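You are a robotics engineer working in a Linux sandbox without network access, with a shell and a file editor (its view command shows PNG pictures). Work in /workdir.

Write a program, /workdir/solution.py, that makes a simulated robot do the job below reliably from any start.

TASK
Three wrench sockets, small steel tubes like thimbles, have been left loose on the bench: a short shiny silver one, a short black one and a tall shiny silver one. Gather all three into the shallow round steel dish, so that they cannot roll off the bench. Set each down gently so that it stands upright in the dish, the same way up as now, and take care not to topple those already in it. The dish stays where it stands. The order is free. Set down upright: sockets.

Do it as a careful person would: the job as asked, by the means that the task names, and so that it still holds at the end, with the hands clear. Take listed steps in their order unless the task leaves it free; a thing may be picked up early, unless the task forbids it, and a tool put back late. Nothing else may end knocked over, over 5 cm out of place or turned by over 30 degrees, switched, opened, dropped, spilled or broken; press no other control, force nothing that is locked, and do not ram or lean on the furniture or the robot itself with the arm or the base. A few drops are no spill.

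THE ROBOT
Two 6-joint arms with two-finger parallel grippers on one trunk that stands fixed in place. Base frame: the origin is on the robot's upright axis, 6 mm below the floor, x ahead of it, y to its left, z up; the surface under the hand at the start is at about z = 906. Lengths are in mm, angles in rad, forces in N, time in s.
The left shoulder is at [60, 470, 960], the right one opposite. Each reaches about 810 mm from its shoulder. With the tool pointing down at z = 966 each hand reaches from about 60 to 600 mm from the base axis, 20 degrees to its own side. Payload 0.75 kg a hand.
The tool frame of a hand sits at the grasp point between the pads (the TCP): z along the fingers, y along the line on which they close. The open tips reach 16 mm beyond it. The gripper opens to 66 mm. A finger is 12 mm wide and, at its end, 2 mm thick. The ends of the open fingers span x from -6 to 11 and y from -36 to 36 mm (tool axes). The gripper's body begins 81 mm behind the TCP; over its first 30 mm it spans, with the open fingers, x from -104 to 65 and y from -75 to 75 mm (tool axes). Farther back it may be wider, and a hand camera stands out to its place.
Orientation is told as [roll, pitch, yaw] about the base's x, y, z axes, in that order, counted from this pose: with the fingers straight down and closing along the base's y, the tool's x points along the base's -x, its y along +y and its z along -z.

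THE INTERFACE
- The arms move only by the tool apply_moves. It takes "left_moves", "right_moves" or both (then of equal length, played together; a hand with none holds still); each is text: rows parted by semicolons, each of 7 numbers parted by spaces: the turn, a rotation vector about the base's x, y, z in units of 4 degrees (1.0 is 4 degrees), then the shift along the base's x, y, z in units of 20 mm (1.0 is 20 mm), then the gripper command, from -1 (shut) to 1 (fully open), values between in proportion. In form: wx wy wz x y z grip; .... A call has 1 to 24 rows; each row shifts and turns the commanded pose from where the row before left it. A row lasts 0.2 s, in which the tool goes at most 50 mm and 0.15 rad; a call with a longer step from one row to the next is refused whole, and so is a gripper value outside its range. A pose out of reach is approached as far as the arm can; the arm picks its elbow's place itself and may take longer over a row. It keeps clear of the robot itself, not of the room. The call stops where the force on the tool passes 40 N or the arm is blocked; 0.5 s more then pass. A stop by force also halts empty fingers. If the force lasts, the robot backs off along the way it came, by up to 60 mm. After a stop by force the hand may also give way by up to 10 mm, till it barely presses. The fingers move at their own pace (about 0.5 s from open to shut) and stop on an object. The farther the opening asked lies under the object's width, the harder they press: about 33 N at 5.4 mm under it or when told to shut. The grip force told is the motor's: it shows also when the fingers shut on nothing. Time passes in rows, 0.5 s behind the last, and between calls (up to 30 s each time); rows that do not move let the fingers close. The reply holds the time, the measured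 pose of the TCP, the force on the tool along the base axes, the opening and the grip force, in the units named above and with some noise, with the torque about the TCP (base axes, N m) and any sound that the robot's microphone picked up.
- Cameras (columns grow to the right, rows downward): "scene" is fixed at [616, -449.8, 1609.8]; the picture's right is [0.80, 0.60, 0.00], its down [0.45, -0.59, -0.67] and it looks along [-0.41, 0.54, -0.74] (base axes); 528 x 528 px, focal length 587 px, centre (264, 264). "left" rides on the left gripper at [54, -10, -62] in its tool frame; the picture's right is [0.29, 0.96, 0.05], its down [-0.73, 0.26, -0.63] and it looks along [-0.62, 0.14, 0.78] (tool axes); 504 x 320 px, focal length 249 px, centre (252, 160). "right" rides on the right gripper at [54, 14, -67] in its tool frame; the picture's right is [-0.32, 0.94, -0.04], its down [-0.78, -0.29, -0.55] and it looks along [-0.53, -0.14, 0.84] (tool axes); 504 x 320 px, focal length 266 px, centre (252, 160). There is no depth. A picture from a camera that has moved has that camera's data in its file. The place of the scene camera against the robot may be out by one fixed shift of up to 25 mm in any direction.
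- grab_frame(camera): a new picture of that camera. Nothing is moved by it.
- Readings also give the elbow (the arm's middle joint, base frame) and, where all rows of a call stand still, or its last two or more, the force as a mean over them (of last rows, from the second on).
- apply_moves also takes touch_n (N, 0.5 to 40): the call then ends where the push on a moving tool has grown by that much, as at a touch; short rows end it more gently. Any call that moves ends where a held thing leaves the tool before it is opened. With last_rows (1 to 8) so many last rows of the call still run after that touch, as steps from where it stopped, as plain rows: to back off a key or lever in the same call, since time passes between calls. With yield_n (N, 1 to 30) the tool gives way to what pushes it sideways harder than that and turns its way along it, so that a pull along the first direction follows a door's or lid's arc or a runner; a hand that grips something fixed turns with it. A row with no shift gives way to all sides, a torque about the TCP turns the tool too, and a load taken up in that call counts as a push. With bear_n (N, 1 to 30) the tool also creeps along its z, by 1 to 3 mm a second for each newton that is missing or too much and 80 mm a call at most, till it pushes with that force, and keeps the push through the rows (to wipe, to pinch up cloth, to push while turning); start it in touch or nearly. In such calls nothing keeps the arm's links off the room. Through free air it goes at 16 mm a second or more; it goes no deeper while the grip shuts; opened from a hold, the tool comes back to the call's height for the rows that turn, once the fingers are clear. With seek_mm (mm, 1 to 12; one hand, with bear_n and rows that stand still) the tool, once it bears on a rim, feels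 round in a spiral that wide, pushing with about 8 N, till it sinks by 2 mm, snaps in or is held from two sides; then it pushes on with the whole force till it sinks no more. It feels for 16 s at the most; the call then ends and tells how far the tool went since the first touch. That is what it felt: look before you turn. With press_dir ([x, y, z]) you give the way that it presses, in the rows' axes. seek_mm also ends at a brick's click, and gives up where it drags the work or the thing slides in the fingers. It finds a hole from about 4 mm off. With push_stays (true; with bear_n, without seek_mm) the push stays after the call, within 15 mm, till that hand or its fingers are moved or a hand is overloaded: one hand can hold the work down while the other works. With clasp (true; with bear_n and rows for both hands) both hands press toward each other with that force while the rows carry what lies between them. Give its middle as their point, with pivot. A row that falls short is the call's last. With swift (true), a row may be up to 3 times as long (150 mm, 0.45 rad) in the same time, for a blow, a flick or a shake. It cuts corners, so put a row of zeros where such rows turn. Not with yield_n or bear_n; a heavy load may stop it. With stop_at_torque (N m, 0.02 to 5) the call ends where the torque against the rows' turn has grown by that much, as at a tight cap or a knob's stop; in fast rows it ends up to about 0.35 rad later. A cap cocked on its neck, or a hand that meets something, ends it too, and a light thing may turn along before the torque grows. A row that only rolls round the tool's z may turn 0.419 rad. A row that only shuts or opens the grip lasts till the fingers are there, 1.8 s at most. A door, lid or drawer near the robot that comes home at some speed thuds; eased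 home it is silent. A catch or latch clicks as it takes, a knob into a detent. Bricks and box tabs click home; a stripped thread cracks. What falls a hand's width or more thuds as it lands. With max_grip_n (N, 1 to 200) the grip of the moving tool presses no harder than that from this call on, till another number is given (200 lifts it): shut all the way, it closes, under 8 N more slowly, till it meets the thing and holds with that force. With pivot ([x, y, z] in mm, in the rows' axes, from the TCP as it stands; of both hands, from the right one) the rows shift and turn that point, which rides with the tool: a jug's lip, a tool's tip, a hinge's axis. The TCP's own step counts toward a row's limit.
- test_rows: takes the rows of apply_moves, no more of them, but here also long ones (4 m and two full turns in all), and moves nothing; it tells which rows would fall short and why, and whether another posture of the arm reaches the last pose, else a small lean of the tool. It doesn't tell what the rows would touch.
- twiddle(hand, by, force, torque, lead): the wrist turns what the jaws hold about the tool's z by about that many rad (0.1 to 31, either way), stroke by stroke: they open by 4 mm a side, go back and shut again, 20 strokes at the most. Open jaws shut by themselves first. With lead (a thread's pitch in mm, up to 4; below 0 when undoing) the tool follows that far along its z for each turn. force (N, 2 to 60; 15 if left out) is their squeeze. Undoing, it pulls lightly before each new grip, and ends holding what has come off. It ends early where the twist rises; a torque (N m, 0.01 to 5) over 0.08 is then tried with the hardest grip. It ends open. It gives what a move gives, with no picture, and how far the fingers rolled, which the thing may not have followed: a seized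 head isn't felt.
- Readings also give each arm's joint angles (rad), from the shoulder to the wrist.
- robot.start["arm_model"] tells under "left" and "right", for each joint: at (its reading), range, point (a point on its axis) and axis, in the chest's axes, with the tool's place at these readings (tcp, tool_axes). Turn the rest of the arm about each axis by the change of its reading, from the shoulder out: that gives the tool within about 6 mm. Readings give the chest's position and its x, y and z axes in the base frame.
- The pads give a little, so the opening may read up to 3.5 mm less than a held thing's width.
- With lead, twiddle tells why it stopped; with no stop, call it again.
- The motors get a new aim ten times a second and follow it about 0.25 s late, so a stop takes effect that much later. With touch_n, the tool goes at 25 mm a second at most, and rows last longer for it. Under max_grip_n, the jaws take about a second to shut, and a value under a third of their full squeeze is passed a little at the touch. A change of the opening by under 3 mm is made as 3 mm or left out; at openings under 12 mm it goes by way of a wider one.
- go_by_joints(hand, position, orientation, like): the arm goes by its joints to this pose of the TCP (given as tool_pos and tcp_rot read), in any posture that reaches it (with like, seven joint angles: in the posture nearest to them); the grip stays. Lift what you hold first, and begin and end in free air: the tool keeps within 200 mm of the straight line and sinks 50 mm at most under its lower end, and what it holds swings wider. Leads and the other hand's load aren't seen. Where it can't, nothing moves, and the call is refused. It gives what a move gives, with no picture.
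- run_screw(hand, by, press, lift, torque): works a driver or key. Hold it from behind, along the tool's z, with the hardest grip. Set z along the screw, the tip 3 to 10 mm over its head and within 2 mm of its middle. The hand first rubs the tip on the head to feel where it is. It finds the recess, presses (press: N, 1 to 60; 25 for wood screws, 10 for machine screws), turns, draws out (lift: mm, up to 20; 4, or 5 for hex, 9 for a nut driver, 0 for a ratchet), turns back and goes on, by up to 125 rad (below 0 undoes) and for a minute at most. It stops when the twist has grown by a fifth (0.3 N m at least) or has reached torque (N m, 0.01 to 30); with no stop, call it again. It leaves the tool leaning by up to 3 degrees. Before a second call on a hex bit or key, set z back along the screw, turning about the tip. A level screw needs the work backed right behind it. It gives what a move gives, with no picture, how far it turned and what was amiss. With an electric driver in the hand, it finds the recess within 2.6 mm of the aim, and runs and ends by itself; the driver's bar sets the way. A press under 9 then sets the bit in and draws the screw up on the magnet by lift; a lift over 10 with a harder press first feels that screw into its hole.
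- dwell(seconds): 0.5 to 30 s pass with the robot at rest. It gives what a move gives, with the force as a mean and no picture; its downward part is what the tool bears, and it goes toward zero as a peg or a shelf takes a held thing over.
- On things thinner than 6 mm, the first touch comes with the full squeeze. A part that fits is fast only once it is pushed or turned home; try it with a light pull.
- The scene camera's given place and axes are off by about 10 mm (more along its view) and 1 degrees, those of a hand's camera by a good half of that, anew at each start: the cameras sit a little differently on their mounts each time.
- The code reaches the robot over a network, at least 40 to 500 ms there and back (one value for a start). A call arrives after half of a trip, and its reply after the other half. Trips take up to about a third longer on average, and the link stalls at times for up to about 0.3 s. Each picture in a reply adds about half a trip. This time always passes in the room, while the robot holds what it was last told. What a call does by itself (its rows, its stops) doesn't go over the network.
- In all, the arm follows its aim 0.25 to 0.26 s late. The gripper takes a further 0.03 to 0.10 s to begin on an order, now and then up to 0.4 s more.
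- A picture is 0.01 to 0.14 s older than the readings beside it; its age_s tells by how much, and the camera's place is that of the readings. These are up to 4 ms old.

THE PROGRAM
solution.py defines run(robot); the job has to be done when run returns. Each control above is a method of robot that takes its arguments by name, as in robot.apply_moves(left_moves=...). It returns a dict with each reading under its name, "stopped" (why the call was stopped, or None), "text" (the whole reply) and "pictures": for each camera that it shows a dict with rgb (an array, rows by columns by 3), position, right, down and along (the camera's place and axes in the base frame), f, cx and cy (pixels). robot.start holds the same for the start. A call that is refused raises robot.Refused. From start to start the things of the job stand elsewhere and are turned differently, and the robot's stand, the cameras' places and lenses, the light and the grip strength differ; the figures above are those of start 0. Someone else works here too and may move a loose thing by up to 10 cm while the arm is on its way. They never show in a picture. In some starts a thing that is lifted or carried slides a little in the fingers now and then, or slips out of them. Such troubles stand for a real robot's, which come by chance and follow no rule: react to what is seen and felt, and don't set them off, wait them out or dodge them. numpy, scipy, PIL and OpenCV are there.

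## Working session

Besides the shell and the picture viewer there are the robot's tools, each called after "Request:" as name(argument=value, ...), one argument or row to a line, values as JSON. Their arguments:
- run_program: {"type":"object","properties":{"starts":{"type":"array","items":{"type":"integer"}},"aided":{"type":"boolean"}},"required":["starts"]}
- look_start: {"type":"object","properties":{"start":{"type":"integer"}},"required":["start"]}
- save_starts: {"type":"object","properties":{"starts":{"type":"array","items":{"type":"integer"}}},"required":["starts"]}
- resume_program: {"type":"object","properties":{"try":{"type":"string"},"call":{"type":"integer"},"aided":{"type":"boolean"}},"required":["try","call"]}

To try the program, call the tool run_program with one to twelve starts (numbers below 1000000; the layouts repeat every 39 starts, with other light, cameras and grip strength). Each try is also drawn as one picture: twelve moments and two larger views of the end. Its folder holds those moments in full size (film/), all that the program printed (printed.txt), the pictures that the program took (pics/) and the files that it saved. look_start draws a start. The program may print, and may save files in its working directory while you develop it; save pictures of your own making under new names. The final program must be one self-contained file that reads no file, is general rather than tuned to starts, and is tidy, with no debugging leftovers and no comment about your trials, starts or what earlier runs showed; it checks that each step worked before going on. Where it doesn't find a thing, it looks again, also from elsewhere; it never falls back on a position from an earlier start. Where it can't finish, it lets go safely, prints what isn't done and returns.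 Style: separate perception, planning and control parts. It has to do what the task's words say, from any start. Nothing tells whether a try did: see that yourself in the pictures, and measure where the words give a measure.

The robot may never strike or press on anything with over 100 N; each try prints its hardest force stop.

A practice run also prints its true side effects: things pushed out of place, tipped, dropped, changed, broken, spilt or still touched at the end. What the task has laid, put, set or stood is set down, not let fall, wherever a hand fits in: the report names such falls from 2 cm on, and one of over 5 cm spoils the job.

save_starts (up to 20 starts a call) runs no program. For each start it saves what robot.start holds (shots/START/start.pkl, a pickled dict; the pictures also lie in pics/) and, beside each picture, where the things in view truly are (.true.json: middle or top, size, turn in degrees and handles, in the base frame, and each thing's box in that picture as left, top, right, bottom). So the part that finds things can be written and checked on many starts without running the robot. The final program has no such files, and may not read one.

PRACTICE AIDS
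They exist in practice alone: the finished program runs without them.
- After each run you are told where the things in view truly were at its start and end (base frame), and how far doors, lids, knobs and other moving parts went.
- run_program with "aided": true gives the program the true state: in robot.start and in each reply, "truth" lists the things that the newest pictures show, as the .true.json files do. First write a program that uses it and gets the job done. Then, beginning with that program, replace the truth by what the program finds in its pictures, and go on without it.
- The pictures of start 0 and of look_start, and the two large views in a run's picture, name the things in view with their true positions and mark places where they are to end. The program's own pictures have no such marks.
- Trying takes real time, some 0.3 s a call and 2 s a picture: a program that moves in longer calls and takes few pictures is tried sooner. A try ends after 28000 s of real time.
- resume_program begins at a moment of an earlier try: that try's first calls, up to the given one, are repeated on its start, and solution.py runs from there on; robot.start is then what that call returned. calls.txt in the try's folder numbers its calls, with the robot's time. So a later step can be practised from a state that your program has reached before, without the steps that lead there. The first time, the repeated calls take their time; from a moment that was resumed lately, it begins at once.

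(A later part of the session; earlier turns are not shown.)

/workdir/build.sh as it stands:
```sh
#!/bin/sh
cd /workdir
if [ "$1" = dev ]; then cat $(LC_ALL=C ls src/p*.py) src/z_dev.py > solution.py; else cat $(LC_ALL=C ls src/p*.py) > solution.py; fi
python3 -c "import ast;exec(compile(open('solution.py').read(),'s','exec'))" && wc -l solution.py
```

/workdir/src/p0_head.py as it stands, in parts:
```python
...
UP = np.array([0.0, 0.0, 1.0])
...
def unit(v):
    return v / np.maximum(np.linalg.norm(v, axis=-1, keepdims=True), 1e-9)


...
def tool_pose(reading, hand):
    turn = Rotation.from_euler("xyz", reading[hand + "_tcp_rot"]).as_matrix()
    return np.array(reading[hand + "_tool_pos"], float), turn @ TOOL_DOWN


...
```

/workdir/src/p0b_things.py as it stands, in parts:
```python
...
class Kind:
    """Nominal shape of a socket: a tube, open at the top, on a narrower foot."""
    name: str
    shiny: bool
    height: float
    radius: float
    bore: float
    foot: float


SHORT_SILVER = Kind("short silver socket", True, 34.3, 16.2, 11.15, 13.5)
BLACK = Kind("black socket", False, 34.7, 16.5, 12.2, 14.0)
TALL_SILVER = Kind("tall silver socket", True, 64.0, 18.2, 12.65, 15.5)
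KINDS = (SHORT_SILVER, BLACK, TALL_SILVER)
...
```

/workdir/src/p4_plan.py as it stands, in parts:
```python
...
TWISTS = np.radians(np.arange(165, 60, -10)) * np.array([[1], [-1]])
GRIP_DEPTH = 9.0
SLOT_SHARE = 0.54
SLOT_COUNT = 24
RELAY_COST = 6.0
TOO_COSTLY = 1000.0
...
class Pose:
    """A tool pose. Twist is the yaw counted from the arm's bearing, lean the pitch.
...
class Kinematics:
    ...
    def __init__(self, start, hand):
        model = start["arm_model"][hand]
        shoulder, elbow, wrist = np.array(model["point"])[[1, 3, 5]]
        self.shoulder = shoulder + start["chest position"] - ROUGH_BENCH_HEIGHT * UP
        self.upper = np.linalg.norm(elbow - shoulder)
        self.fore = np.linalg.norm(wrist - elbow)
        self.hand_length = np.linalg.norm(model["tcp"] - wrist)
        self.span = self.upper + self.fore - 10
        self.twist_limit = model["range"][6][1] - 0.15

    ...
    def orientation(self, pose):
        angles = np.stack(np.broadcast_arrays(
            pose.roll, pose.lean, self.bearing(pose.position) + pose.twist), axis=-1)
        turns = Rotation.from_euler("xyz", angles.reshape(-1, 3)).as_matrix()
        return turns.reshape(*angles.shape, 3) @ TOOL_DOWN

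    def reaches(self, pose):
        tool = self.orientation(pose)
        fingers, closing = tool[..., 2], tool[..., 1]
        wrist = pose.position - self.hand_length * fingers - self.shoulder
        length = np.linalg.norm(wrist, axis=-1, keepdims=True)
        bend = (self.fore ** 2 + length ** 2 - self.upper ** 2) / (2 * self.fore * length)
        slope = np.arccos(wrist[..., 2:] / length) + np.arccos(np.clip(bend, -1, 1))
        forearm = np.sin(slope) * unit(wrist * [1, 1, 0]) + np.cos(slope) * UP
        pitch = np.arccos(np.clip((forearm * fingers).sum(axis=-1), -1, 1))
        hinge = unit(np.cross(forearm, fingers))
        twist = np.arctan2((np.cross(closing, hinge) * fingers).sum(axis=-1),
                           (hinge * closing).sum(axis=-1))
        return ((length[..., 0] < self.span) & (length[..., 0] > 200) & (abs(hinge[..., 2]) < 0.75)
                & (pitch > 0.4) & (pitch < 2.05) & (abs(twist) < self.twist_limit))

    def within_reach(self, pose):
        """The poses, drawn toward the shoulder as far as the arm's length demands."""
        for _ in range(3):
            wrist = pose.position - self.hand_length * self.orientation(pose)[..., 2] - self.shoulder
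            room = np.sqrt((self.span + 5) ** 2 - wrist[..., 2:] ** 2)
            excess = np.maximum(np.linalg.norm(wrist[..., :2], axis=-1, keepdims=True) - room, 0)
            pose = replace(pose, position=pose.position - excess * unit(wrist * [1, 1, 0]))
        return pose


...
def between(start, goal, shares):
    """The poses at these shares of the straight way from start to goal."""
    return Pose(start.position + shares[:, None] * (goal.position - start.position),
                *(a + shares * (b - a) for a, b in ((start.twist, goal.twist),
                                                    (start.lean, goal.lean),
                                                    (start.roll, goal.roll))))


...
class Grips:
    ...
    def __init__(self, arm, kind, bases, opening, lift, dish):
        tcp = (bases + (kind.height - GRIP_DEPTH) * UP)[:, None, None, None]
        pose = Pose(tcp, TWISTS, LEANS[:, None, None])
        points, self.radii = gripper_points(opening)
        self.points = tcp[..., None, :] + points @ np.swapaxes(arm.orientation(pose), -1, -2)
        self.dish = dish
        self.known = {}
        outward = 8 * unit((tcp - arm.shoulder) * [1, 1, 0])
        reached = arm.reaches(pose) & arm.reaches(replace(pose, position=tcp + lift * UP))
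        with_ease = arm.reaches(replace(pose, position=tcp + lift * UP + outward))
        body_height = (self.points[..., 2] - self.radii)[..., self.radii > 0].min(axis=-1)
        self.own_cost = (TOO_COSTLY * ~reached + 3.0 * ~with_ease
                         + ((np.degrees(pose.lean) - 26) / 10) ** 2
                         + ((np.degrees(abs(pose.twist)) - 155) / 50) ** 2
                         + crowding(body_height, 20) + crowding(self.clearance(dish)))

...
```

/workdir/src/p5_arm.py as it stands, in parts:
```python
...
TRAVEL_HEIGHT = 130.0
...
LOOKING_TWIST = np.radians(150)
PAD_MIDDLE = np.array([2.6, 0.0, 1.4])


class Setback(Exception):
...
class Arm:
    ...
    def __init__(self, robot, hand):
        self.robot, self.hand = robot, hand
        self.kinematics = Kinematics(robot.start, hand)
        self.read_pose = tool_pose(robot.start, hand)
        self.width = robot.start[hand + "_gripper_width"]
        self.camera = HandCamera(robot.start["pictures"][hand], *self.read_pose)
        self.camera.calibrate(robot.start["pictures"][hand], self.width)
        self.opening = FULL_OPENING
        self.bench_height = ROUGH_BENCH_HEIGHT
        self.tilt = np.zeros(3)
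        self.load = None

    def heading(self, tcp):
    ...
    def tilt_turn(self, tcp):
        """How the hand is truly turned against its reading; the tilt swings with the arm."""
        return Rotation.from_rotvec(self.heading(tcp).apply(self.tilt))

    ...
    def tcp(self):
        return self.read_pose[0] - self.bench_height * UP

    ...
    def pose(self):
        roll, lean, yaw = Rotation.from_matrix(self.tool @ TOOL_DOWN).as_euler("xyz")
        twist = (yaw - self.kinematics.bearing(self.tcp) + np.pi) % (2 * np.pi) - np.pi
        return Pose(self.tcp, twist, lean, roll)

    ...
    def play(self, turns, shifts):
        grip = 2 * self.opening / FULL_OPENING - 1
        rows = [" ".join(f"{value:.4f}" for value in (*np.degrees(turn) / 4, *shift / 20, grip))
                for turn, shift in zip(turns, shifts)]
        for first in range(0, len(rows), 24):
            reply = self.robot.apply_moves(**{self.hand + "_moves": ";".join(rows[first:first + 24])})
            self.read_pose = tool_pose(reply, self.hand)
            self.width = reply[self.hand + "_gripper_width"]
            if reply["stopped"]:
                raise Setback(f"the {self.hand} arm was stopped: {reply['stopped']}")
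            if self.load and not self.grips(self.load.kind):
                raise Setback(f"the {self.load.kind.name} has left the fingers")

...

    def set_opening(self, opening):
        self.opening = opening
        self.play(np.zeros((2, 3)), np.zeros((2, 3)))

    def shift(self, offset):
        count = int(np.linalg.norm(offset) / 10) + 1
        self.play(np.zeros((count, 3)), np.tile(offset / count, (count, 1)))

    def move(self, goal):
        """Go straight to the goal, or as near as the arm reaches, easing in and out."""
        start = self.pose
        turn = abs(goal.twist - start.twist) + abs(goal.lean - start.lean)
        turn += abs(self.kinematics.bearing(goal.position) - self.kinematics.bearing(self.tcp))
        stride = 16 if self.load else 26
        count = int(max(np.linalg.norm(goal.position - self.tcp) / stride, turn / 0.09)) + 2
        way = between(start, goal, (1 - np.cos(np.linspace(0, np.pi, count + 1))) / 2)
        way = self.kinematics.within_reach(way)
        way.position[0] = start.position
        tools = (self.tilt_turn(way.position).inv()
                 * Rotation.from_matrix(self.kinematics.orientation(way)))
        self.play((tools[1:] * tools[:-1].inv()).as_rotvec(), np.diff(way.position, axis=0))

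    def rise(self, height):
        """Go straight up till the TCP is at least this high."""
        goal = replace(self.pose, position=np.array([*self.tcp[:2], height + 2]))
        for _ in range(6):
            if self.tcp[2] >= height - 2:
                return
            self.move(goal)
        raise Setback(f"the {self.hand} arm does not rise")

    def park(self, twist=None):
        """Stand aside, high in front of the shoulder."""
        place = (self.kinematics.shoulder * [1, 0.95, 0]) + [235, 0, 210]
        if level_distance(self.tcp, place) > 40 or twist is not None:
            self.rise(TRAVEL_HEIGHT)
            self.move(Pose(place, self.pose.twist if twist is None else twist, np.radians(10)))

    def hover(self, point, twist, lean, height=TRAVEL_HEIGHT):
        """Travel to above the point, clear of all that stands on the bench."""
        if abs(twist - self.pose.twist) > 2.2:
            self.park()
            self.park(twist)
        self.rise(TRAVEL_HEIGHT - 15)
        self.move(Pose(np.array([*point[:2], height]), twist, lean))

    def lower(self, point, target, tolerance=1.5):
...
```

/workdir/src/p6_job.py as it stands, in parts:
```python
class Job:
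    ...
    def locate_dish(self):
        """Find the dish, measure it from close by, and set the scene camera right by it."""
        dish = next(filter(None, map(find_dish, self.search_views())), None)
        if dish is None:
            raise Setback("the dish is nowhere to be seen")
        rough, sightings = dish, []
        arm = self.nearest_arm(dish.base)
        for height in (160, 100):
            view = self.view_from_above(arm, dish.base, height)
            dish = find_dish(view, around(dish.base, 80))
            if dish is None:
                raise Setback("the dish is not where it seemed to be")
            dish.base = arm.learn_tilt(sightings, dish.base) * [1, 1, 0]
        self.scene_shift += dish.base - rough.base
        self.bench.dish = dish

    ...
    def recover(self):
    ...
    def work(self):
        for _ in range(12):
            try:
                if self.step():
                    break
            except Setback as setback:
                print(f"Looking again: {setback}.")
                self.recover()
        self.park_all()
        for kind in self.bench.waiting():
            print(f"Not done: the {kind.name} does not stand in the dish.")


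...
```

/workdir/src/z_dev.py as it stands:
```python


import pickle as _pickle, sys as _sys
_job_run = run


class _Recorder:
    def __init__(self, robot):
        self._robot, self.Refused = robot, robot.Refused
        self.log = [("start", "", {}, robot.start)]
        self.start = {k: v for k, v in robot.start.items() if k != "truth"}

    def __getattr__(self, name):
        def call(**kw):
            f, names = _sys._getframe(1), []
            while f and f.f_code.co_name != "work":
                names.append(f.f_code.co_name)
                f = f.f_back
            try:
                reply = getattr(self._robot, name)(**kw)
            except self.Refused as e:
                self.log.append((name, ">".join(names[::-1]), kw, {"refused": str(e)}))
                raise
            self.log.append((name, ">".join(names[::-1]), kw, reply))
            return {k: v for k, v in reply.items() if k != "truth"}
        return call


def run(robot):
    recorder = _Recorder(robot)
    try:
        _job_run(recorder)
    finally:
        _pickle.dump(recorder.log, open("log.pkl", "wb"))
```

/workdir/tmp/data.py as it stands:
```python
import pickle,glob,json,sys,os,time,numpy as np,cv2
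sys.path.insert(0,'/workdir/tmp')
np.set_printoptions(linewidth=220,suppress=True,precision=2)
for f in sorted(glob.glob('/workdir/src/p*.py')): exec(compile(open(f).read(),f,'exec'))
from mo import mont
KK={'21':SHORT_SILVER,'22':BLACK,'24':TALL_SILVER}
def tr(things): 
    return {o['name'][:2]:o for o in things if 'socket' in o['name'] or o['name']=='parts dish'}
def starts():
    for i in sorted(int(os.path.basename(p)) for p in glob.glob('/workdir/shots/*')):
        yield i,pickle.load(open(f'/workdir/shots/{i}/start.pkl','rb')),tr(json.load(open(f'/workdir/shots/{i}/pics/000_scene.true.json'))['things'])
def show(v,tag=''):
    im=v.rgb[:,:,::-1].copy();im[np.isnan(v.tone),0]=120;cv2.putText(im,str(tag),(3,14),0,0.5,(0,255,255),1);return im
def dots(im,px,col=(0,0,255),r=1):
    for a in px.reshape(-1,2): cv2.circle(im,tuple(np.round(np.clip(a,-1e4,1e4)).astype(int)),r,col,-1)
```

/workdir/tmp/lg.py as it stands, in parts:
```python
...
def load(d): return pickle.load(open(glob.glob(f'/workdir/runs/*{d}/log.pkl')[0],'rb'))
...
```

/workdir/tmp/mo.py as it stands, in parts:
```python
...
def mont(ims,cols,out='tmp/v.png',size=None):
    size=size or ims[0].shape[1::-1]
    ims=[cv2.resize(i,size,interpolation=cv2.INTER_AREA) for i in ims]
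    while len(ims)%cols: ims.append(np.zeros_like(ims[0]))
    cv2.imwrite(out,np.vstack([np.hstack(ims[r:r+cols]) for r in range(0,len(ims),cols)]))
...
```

```bash
cd /workdir/tmp && cat > slide.py <<'E'
from lg import *
for d in sorted(glob.glob(f'/workdir/runs/{sys.argv[1]}_*')):
    d=os.path.basename(d);L=load(d);last={};o=''
    for n,(name,s,kw,r) in enumerate(L):
        if name=='apply_moves':
            last=r
            if r['stopped'] and 'left the tool' in r['stopped']:o+=' SLIP'
            if 'pick>set_opening' in s:o+=f'\n{d[4:]} {n}'
        elif 'check_load' in s:
            h=kw['camera'];T=tr(r['truth']);p,R=tool_pose(last,h)
            k=min((k for k in T if k!='pa'),key=lambda k:np.linalg.norm(np.array(T[k]['centre'])[:2]-p[:2]),default=None)
            if k: o+=(f" {h[0]}{k} lean{np.degrees(np.arccos(-R[2,2])):.0f} g{last[h+'_grasp_force']}" if 'pick' in s else '')+f" [{T[k]['centre'][2]+KK[k].height/2-p[2]:.0f} t{T[k]['tilt']} w{last[h+'_gripper_width']}]"
    print(o[1:])
E
python3 slide.py '00[67]'
```

```text
start0 27 r22 lean25 g33.1 [9 t0 w33.1] [9 t1 w32.7] [9 t3 w32.1] [9 t2 w32.1]
start0 73 l21 lean35 g33.2 [3 t1 w31.2] [3 t1 w31.2] [1 t2 w31.2] [2 t2 w31.2]
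start0 115 r24 lean24 g33.2 [6 t0 w35.1] SLIP
start0 135 r24 lean25 g33.6 [6 t0 w35.0] [7 t0 w35.0] [9 t2 w35.0] [8 t2 w35.0]
start2 29 l22 lean30 g33.3 [4 t0 w32.4] [3 t0 w32.4] [3 t1 w32.4] [4 t1 w32.4]
start2 78 l21 lean21 g32.6 [2 t0 w31.6] [3 t0 w31.6] [2 t3 w31.6] [2 t3 w31.6]
start2 125 l24 lean30 g32.4 [4 t1 w36.2] [4 t1 w36.2] [3 t2 w36.2] [3 t2 w36.2]
start1 28 l21 lean32 g32.6 [4 t0 w31.7] [4 t1 w31.7] [4 t3 w31.7] [4 t3 w31.7]
start1 83 l24 lean32 g32.9 [4 t0 w35.3] [4 t1 w35.3] [2 t1 w35.3] [2 t1 w35.3]
start1 125 l22 lean23 g32.9 [5 t0 w32.0] [5 t0 w32.0] [4 t1 w32.0] [4 t2 w32.0]
start10 32 l21 lean35 g32.7 [4 t0 w31.7] [3 t1 w31.7] [2 t3 w31.7] [1 t2 w31.7]
start10 79 l24 lean33 g33.1 [5 t0 w36.1] [4 t0 w36.1] [3 t1 w36.1] [4 t1 w36.1]
start10 125 r22 lean33 g33.6 [6 t0 w31.3] [6 t0 w31.3]
start10 152 r22 lean33 g32.8 [4 t0 w31.7] [5 t1 w31.7]
start10 196 r22 lean33 g33.1 [9 t0 w30.7] [9 t0 w30.7] [8 t2 w30.7] [8 t2 w30.7]
start10 231 l22 lean22 g32.6 [6 t0 w32.8] [6 t0 w32.8] [5 t4 w32.8]
start11 23 l21 lean24 g32.7 [-0 t0 w31.0] [-0 t2 w31.0] [1 t2 w31.0] [1 t2 w31.0]
start11 63 r22 lean33 g33.0 [8 t1 w31.7] [8 t2 w31.7] [8 t2 w31.7] [8 t1 w31.7]
start11 105 l24 lean32 g32.8 [-3 t0 w35.3] [-3 t1 w35.3] [-1 t2 w35.3] [-2 t1 w35.3]
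start12 28 r22 lean23 g30.1 [6 t0 w33.0] [5 t0 w33.0] [5 t2 w33.0] [5 t3 w33.0]
start12 81 l24 lean28 g30.3 [6 t0 w36.2] [5 t0 w36.2] [6 t1 w36.2] [5 t1 w36.2]
start12 123 l21 lean23 g30.1 [3 t0 w31.7] [3 t1 w31.7] [2 t1 w31.7] [3 t1 w31.7]
start15 29 r22 lean30 g33.2 [6 t0 w32.4] [6 t1 w32.4] [6 t2 w32.4] [5 t1 w32.4]
start15 73 r24 lean42 g32.8 [3 t1 w35.4] [4 t1 w35.4]
start15 103 r24 lean39 g33.0 [2 t0 w35.8] [2 t0 w35.8]
start15 132 r24 lean39 g33.1 [3 t0 w35.4] [4 t0 w35.4] SLIP
start3 25 l21 lean32 g33.1 [7 t0 w31.2] [7 t0 w31.2] [7 t2 w31.2] [7 t1 w31.2]
start3 69 l22 lean22 g32.9 [11 t0 w32.4] [12 t0 w32.4] [10 t0 w32.4] [10 t1 w32.4]
start3 118 l24 lean27 g33.1 [9 t0 w35.5] [9 t1 w35.5] [8 t2 w35.5] [8 t1 w35.5]
start4 34 r22 lean26 g28.1 [9 t0 w32.5] [9 t0 w32.5] [9 t1 w32.5] [9 t1 w32.5]
start4 73 l22 lean27 g28.5 [5 t0 w33.0] [5 t0 w33.0] [6 t1 w33.0] [6 t1 w33.0]
start4 120 l21 lean20 g27.9 [7 t0 w32.0] [8 t0 w32.0] [6 t2 w32.0] [6 t1 w32.0]
start4 167 l24 lean27 g28.3 [4 t0 w36.4] [4 t1 w36.4] [5 t2 w36.4] [5 t3 w36.4]
start5 25 r22 lean34 g33.1 [7 t0 w31.8] [7 t1 w31.8] [8 t2 w31.5] [7 t2 w31.5]
start5 69 l21 lean22 g32.7 [6 t0 w31.8] [6 t0 w31.8] [7 t1 w31.8] [7 t1 w31.8]
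start5 119 l24 lean27 g32.6 [7 t0 w36.3] [7 t1 w36.3] [7 t2 w36.3] [6 t2 w36.0]
start6 48 l22 lean37 g28.0 [2 t0 w32.3] [2 t0 w32.3] [2 t2 w32.3] [2 t1 w32.3]
start6 95 l24 lean33 g27.5 [2 t0 w36.0] [2 t1 w36.0] [1 t2 w36.0] [1 t2 w36.0]
start6 139 l21 lean23 g28.0 [7 t0 w31.0] [7 t1 w31.0] [7 t2 w31.0] [6 t1 w31.0]
start7 28 l21 lean21 g32.9 [5 t0 w31.4] [6 t0 w31.4] [5 t1 w31.4] [5 t1 w31.4]
start7 75 r22 lean29 g33.5 [7 t0 w31.7] [7 t0 w31.7] [7 t3 w31.7] [8 t3 w31.7]
start7 122 l22 lean22 g33.6 [8 t1 w31.5] [8 t2 w31.5] [9 t3 w31.4] [9 t3 w31.4]
start7 175 l24 lean29 g33.5 [4 t0 w36.2] [5 t1 w36.2] [5 t1 w36.2] [6 t1 w36.2]
start8 27 l21 lean20 g32.5 [3 t0 w31.2] [3 t0 w31.2] [4 t2 w31.2] [3 t1 w31.2]
start8 74 l22 lean38 g32.7 [4 t2 w31.8] [4 t2 w31.8]
start8 134 l22 lean31 g32.9 [11 t0 w30.0] [11 t2 w30.0]
start9 27 l21 lean23 g25.8 [2 t0 w31.7] [1 t0 w31.7] [2 t3 w31.7] [1 t3 w31.7]
start9 73 r22 lean35 g25.8 [7 t0 w32.2] [7 t0 w32.2] [7 t2 w32.2] [7 t2 w32.2]
start9 123 l24 lean27 g26.2 [6 t0 w36.1] [6 t1 w36.1] [5 t3 w36.1] [5 t0 w36.1]
```

```bash
cd /workdir/tmp && python3 - <<'E'
from lg import *
ims=[]
for d,ns in (('006_start0',[114,116,120,122]),('007_start15',[133,135,136,139,141,146])):
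    L=load(d)
    for n in ns:
        r=L[n][3];im=list(r['pictures'].values())[0]['rgb'][:,:,::-1].copy()
        if im.shape[0]>400: im=im[100:420,12:516].copy()
        cv2.putText(im,f'{d} {n}',(3,14),0,0.5,(0,255,255),1);ims.append(im);print(n,[(k,o['centre'],o['tilt']) for k,o in tr(r['truth']).items()])
print(load('006_start0')[117][3]['text'][:900]);print(load('007_start15')[137][3]['text'][-500:]);print(load('007_start15')[137][2])
mont(ims,3,'v.png')
E
```

```text
114 [('21', [487.0, -27.0, 928.0], 0), ('pa', [501.0, -56.0, 923.0], 0), ('22', [539.0, -55.0, 928.0], 0), ('24', [311.0, 95.0, 938.0], 0)]
116 [('21', [487.0, -27.0, 928.0], 0), ('pa', [501.0, -56.0, 923.0], 0), ('22', [539.0, -55.0, 928.0], 0), ('24', [312.0, 93.0, 938.0], 0)]
120 [('21', [487.0, -27.0, 928.0], 0), ('pa', [501.0, -56.0, 923.0], 0), ('22', [539.0, -55.0, 928.0], 0), ('24', [320.0, 90.0, 938.0], 0)]
122 [('21', [487.0, -27.0, 928.0], 0), ('pa', [501.0, -56.0, 923.0], 0), ('22', [539.0, -55.0, 928.0], 0), ('24', [320.0, 90.0, 938.0], 0)]
133 [('21', [512.0, 155.0, 920.0], 0), ('pa', [545.0, -109.0, 918.0], 0), ('22', [563.0, -83.0, 924.0], 0), ('24', [471.0, 56.0, 935.0], 0)]
135 [('21', [512.0, 155.0, 920.0], 0), ('pa', [545.0, -109.0, 918.0], 0), ('22', [563.0, -83.0, 924.0], 0), ('24', [471.0, 56.0, 973.0], 0)]
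136 [('21', [512.0, 155.0, 920.0], 0), ('pa', [545.0, -109.0, 918.0], 0), ('22', [563.0, -83.0, 924.0], 0), ('24', [471.0, 56.0, 974.0], 0)]
139 [('21', [523.0, 190.0, 918.0], 85), ('pa', [545.0, -109.0, 918.0], 0), ('22', [563.0, -83.0, 924.0], 0), ('24', [550.0, 101.0, 920.0], 86)]
141 [('21', [523.0, 190.0, 918.0], 85), ('pa', [545.0, -109.0, 918.0], 0), ('22', [563.0, -83.0, 924.0], 0), ('24', [550.0, 101.0, 920.0], 86)]
146 [('21', [523.0, 190.0, 918.0], 85), ('pa', [545.0, -109.0, 918.0], 0), ('22', [563.0, -83.0, 924.0], 0), ('24', [550.0, 101.0, 920.0], 86)]
time_s: 160.7
left_tool_pos: [300.1, 447.1, 1126.0]
left_tcp_rot: [0.075, 0.206, 2.773]
left_ft_force: [0.5, -1.5, 1.7]
left_torque: [0.08, 0.09, 0.03]
left_gripper_width: 43.1
left_grasp_force: 0.0
left_joint angles: [-0.028, -0.476, 0.0, 1.822, 0.148, 1.634, 2.759]
left_elbow: [-24.9, 468.1, 1254.0]
right_tool_pos: [315.3, 85.0, 999.2]
right_tcp_rot: [-0.112, 0.415, -2.496]
right_ft_force: [2.5, 8.6, 3.4]
right_torque: [-0.4, 0.09, -0.03]
right_gripper_width: 0.0
right_grasp_force: 24.7
right_joint angles: [1.175, 0.66, 0.0, 0.845, -0.113, 1.223, -2.62]
right_elbow: [149.0, -257.0, 1161.0]
right joints allow a turn about the tool's z of: [5.585, -0.349]
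chest position: [0.2, 0.1, 960.1]
chest axes: [[1.0, 0.0, 0.0], [0.0, 1.0, 0.0], [0.0, 0.0, 1.0]]
stopped in row 4 (right hand): the held thing left the tool; the commanded pose is now the measured one
0, -2.0]
right_torque: [0.3, -0.15, -0.11]
right_gripper_width: 0.0
right_grasp_force: 26.0
right_joint angles: [0.803, 0.787, 0.0, 0.586, 0.375, 1.15, 2.55]
right_elbow: [236.9, -286.9, 1129.9]
right joints allow a turn about the tool's z of: [0.524, -5.585]
chest position: [-0.1, -0.1, 960.0]
chest axes: [[1.0, 0.0, 0.0], [0.0, 1.0, 0.0], [0.0, 0.0, 1.0]]
stops so far: 2, the hardest at 40 N
stopped in row 3 (right hand): the held thing left the tool; the commanded pose is now the measured one
{'right_moves': '0.0000 0.0000 0.0000 0.0000 0.0000 0.2315 -1.0000;0.0000 0.0000 0.0000 0.0000 0.0000 0.4630 -1.0000;0.0000 0.0000 0.0000 0.0000 0.0000 0.2315 -1.0000'}
```

View /workdir/tmp/v.png

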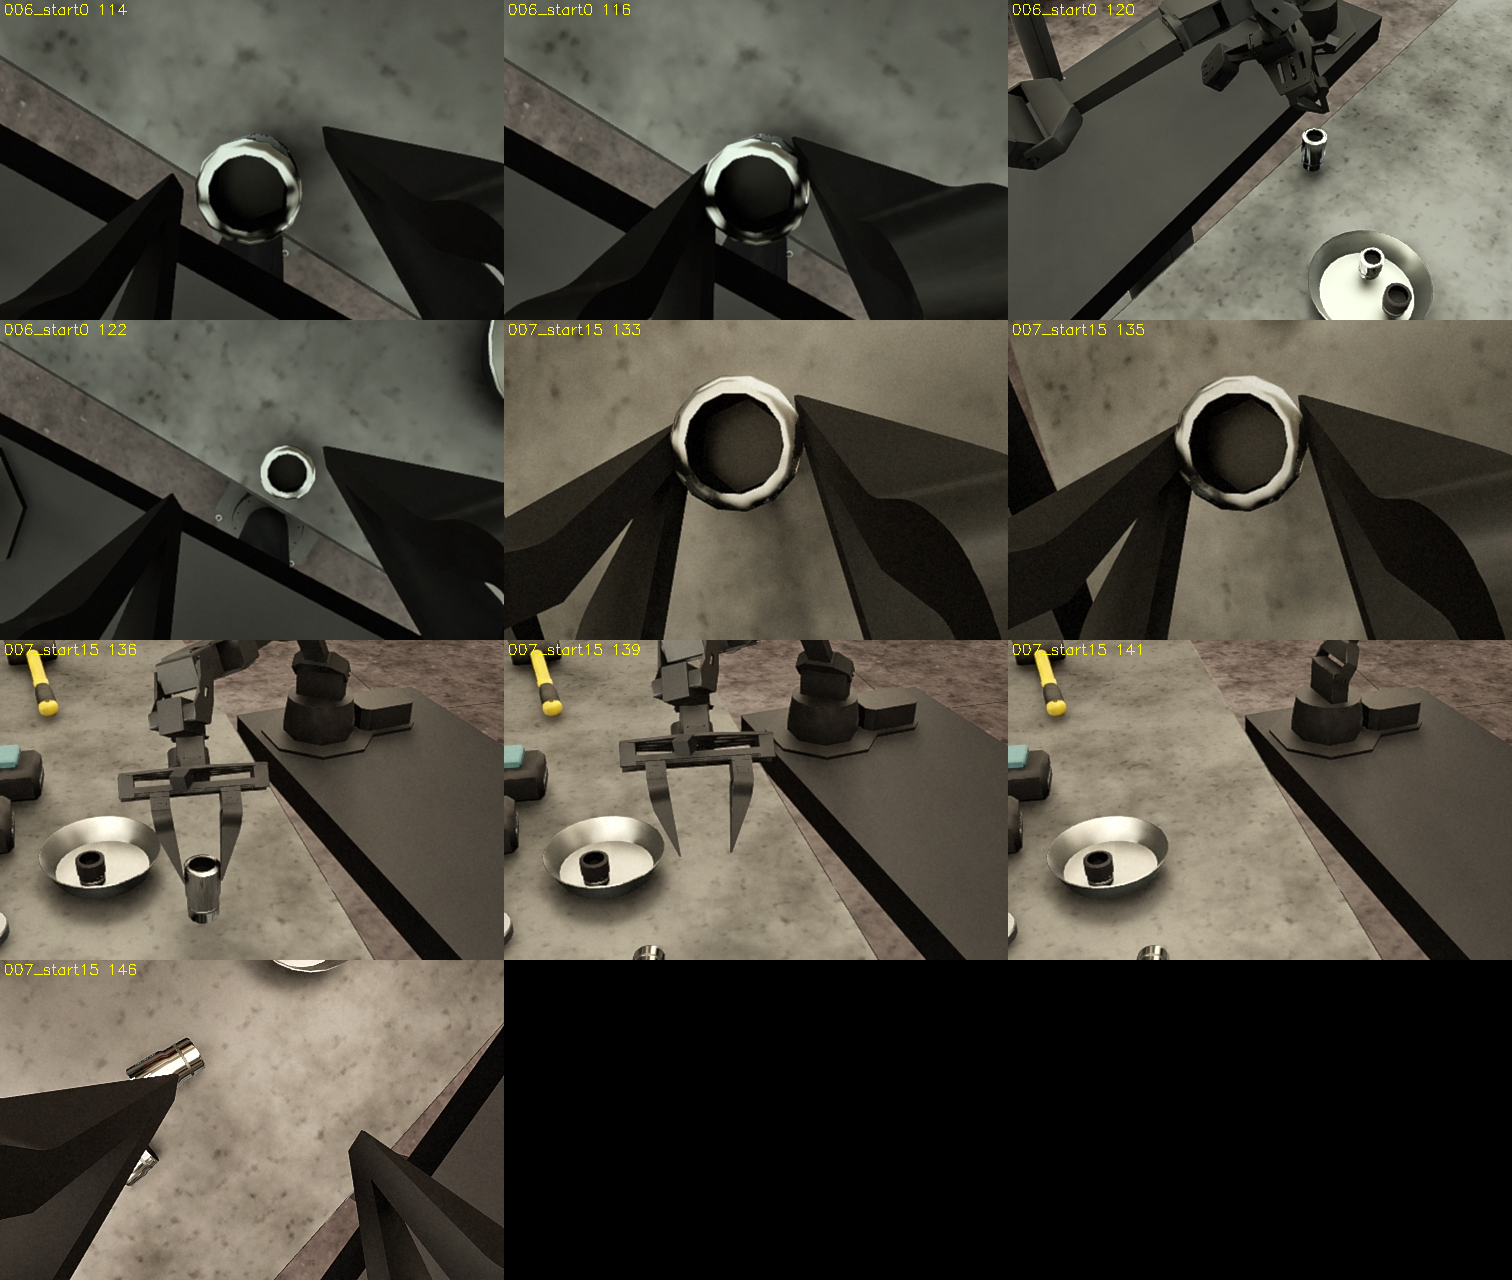

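```bash
cd /workdir && (cd tmp; python3 lg.py 007_start10 232 243 | cut -c1-150) && python3 - <<'E'
s=open('src/p0b_things.py').read()
s=s.replace('''    foot: float
''','''    foot: float
    grip_depth: float
''').replace("11.15, 13.5)","11.15, 13.5, 12.0)").replace("12.2, 14.0)","12.2, 14.0, 12.0)").replace("12.65, 15.5)","12.65, 15.5, 20.0)")
open('src/p0b_things.py','w').write(s)

s=open('src/p4_plan.py').read()
s=s.replace("GRIP_DEPTH = 9.0\n","").replace("GRIP_DEPTH","kind.grip_depth")
s=s.replace("self.span = self.upper + self.fore - 10","self.span = 0.962 * (self.upper + self.fore)\n        self.easy_span = 0.925 * (self.upper + self.fore)")
s=s.replace('''    def reaches(self, pose):
''','''    def wrist(self, pose):
        """The wrist's place as seen from the shoulder."""
        return pose.position - self.hand_length * self.orientation(pose)[..., 2] - self.shoulder

    def posture(self, pose):
        """How far the upper arm is raised and how far the elbow is bent."""
        wrist = self.wrist(pose)
        length = np.linalg.norm(wrist, axis=-1)
        half_bend = np.arccos(np.minimum(length / (self.upper + self.fore), 1))
        return np.arcsin(wrist[..., 2] / length) + half_bend, 2 * half_bend

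    def reaches(self, pose):
''')
s=s.replace("        wrist = pose.position - self.hand_length * fingers - self.shoulder\n","        wrist = self.wrist(pose)\n")
s=s.replace('''    def within_reach(self, pose):
        """The poses, drawn toward the shoulder as far as the arm's length demands."""
        for _ in range(3):
            wrist = pose.position - self.hand_length * self.orientation(pose)[..., 2] - self.shoulder
            room = np.sqrt((self.span + 5) ** 2 - wrist[..., 2:] ** 2)
''','''    def within_reach(self, pose, span):
        """The pose, drawn toward the shoulder till the wrist lies within the span."""
        for _ in range(3):
            wrist = self.wrist(pose)
            room = np.sqrt(span ** 2 - wrist[..., 2:] ** 2)
''')
s=s.replace('''        outward = 8 * unit((tcp - arm.shoulder) * [1, 1, 0])
        reached = arm.reaches(pose) & arm.reaches(replace(pose, position=tcp + lift * UP))
        with_ease = arm.reaches(replace(pose, position=tcp + lift * UP + outward))
''','''        lifted = replace(pose, position=tcp + lift * UP)
        reached = arm.reaches(pose) & arm.reaches(lifted)
        stretch = np.maximum(np.linalg.norm(arm.wrist(lifted), axis=-1) - arm.easy_span, 0)
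''').replace("3.0 * ~with_ease","(stretch / 10) ** 2")
open('src/p4_plan.py','w').write(s)

s=open('src/p5_arm.py').read()
s=s.replace('''PAD_MIDDLE = np.array([2.6, 0.0, 1.4])
''','''PAD_MIDDLE = np.array([2.6, 0.0, 1.4])
SHOULDER_LAG = (-0.004, 0.038)
''')
s=s.replace('''        self.tilt = np.zeros(3)
''','''        self.tilt = np.zeros(3)
        self.lag = 0.0
''')
a=s.index("    def set_opening");b=s.index("    def rise")
s=s[:a]+'''    def set_opening(self, opening):
        self.opening = opening
        self.play(np.zeros((2, 3)), np.zeros((2, 3)))

    def follow(self, way):
        """Go through the poses, aiming ahead of the shoulder by what its friction holds back."""
        lags = [self.lag]
        for raising in np.diff(self.kinematics.posture(way)[0]):
            lags.append(np.clip(lags[-1] + 5 * raising, *SHOULDER_LAG))
        self.lag = lags[-1]
        hinges = unit(np.cross(self.kinematics.wrist(way), UP))
        ahead = Rotation.from_rotvec(np.array(lags)[:, None] * hinges)
        tools = (ahead * self.tilt_turn(way.position).inv()
                 * Rotation.from_matrix(self.kinematics.orientation(way)))
        self.play((tools[1:] * tools[:-1].inv()).as_rotvec(),
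                  np.diff(ahead.apply(way.position - self.kinematics.shoulder), axis=0))

    def move(self, goal):
        """Go straight to the goal, or as near as the arm reaches, easing in and out."""
        kinematics, start = self.kinematics, self.pose
        goal = kinematics.within_reach(goal, kinematics.span + 4)
        shares = np.linspace(0, 1, 30)
        way = between(start, goal, shares)
        tools = Rotation.from_matrix(kinematics.orientation(way))
        efforts = np.max([np.linalg.norm(np.diff(way.position, axis=0), axis=1) / (16 if self.load else 26),
                          (tools[1:] * tools[:-1].inv()).magnitude() / 0.085,
                          abs(np.diff(kinematics.posture(way)[1])) / (0.07 * kinematics.posture(way)[1][1:] + 0.005)], axis=0)
        done = np.cumsum([0, *efforts + 1e-6])
        eased = (1 - np.cos(np.linspace(0, np.pi, int(done[-1]) + 2))) / 2
        self.follow(between(start, goal, np.interp(eased * done[-1], done, shares)))

    def shift(self, offset):
        self.move(replace(self.pose, position=self.tcp + offset))

'''+s[b:]
s=s.replace('''            if reply["stopped"]:
''','''            if reply["stopped"]:
                self.lag = 0.0
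''')
s=s.replace('''        goal = replace(self.pose, position=np.array([*self.tcp[:2], height + 2]))
        for _ in range(6):
            if self.tcp[2] >= height - 2:
''','''        goal = replace(self.pose, position=np.array([*self.tcp[:2], height + 3]))
        for _ in range(6):
            if self.tcp[2] >= height - 3:
''')
s=s.replace("            self.rise(TRAVEL_HEIGHT)\n","            self.rise(TRAVEL_HEIGHT - 15)\n")
s=s.replace("        self.move(Pose(np.array([*point[:2], height]), twist, lean))\n","        goal = Pose(np.array([*point[:2], height]), twist, lean)\n        self.move(self.kinematics.within_reach(goal, self.kinematics.span - 8))\n")
open('src/p5_arm.py','w').write(s)

s=open('src/p6_job.py').read()
s=s.replace("GRIP_DEPTH","kind.grip_depth").replace("(160, 100)","(170, 115)")
s=s.replace('''                print(f"Looking again: {setback}.")
                self.recover()
''','''                print(f"Looking again: {setback}."[:110])
                try:
                    self.recover()
                except Setback:
                    break
''')
open('src/p6_job.py','w').write(s)
E
cd tmp && python3 pl.py; cd ..; ./build.sh dev
```

```text
232 pick>check_load>look left 
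233 carry>rise>move l t248 n4 d [ 0.  0. 32.] p [462.1   5.   59.6] F [-20  28  -9] w 32.8  
234 carry>check_load>look left 
235 carry>scene_view scene 
236 carry>rise>move l t250 n3 d [ 0.   0.  19.2] p [461.8   5.2  79.4] F [-21  29 -11] w 32.8  
237 carry>move l t252 n9 d [ 62.  100.   -2.6] p [520.5  98.8  55.9] F [ 23 -24   3] w 32.8  
238 set_down>check_load>look left 
239 recover>lower>shift l t253 n2 d [  0.    0.  -16.3] p [518.1 100.3  42.2] F [ 20 -23   3] w 32.8  
240 recover>lower>shift l t254 n1 d [ 2.  -1.2 -4.2] p [518.1 100.3  42.2] F [ 5 -9 -2] w 32.8  
241 recover>lower>shift l t255 n1 d [ 2.  -1.1 -4.2] p [519.4  99.7  42.6] F [-16  10  -6] w 32.8  
242 recover>lower>shift l t256 n1 d [ 0.6 -0.4 -4.5] p [521.   98.9  43.5] F [-8  4 -2] w 32.8  
243 recover>lower>shift l t257 n1 d [-1.2  0.5 -5.4] p [523.4  97.2  42.8] F [  8 -11   9] w 32.8  
 0 11:sh l 28 155>135 [400.  40.] | 4:sh r 33 165>155 a15 | 1:bl r 22 -155>-145 a-105 | 0:ta r 28 -165>-155 a150 |  9s
 1 9:sh l 38 155>155 a-75 | 3:ta l 33 155>155 a45 | 1:bl l 22 -165>-155 a165 |  5s
 2 5:bl l 38 -165>-145 a0 | 1:sh l 22 155>155 a120 | 0:ta l 28 155>155 a-135 |  5s
 3 11:sh l 38 155>165 a-60 | 5:ta l 33 155>165 a60 | 3:bl l 28 -155>-145 a180 |  4s
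 4 9:bl l 42 -165>-155 a-15 | 1:ta l 28 -155>-155 a-135 | 1:sh l 22 155>145 a105 |  5s
 5 11:bl r 28 155>155 [400. -60.] | 3:bl l 28 165>165 a-60 | 1:ta l 28 155>155 a60 | 1:sh l 22 -155>-135 a180 |  9s
 6 16:sh l 38 155>155 a-75 | 10:bl r 28 155>155 [400.   0.] | 2:bl l 22 -155>-165 a150 | 1:ta l 33 -155>-165 a45 |  9s
 7 11:sh l 22 -155>-115 a-150 | 9:bl r 28 155>155 [420.  20.] | 2:bl l 22 155>125 a90 | 0:ta l 28 -155>-155 a-30 |  6s
 8 15:sh l 22 -155>-155 a165 | 13:bl l 38 155>165 a-60 | 1:ta l 33 -155>-165 a60 |  5s
 9 13:sh l 22 155>165 a120 | 11:ta l 33 155>165 a15 | 9:bl r 33 -155>-165 a-120 |  6s
10 19:sh l 38 155>155 a-60 | 14:ta l 28 155>165 a60 | 14:bl r 38 165>155 [440.  40.] | 1:bl l 22 -155>-155 a165 |  6s
11 13:sh l 33 155>165 a-60 | 10:ta l 28 155>165 a60 | 10:bl r 28 155>155 [380. -20.] | 2:bl l 22 -155>-145 a165 |  7s
12 3:bl r 22 155>155 a-150 | 1:ta l 28 -155>-165 a-30 | 1:sh l 22 155>145 a90 |  8s
13 12:bl r 28 155>155 [420. -40.] | 5:bl l 33 -155>-155 a-15 | 1:ta l 28 -155>-155 a-135 | 1:sh l 22 155>145 a105 |  13s
14 10:bl r 28 155>155 [440.   0.] | 2:bl l 28 155>155 a-60 | 1:sh l 22 -155>-145 a180 | 0:ta l 28 -155>-155 a75 |  9s
15 21:sh l 28 155>155 [420. -20.] | 13:sh r 33 -155>-155 a60 | 9:ta l 28 155>165 [440.   0.] | 1:ta r 28 -155>-155 a-60 | 1:bl r 22 155>145 a180 |  12s
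16 10:bl r 28 -155>-165 a60 | 9:ta r 28 -155>-155 a-60 | 9:sh l 28 155>155 [400.  20.] | 1:sh r 22 155>135 a180 |  7s
17 8:bl r 22 -155>-165 a-120 | 7:ta r 28 135>165 a0 | 6:sh l 28 155>165 a120 |  7s
18 11:sh l 22 155>165 a120 | 9:bl r 33 -155>-165 a-120 | 3:ta l 38 155>165 a15 |  6s
19 14:bl l 42 -165>-155 a-15 | 6:ta l 33 -155>-155 a-135 | 3:sh l 28 155>145 a105 |  8s
1212 solution.py
```

```bash
cd /workdir && sed -i 's/RELAY_COST = 6.0/RELAY_COST = 9.0/' src/p4_plan.py && ./build.sh dev
```

```text
1212 solution.py
```

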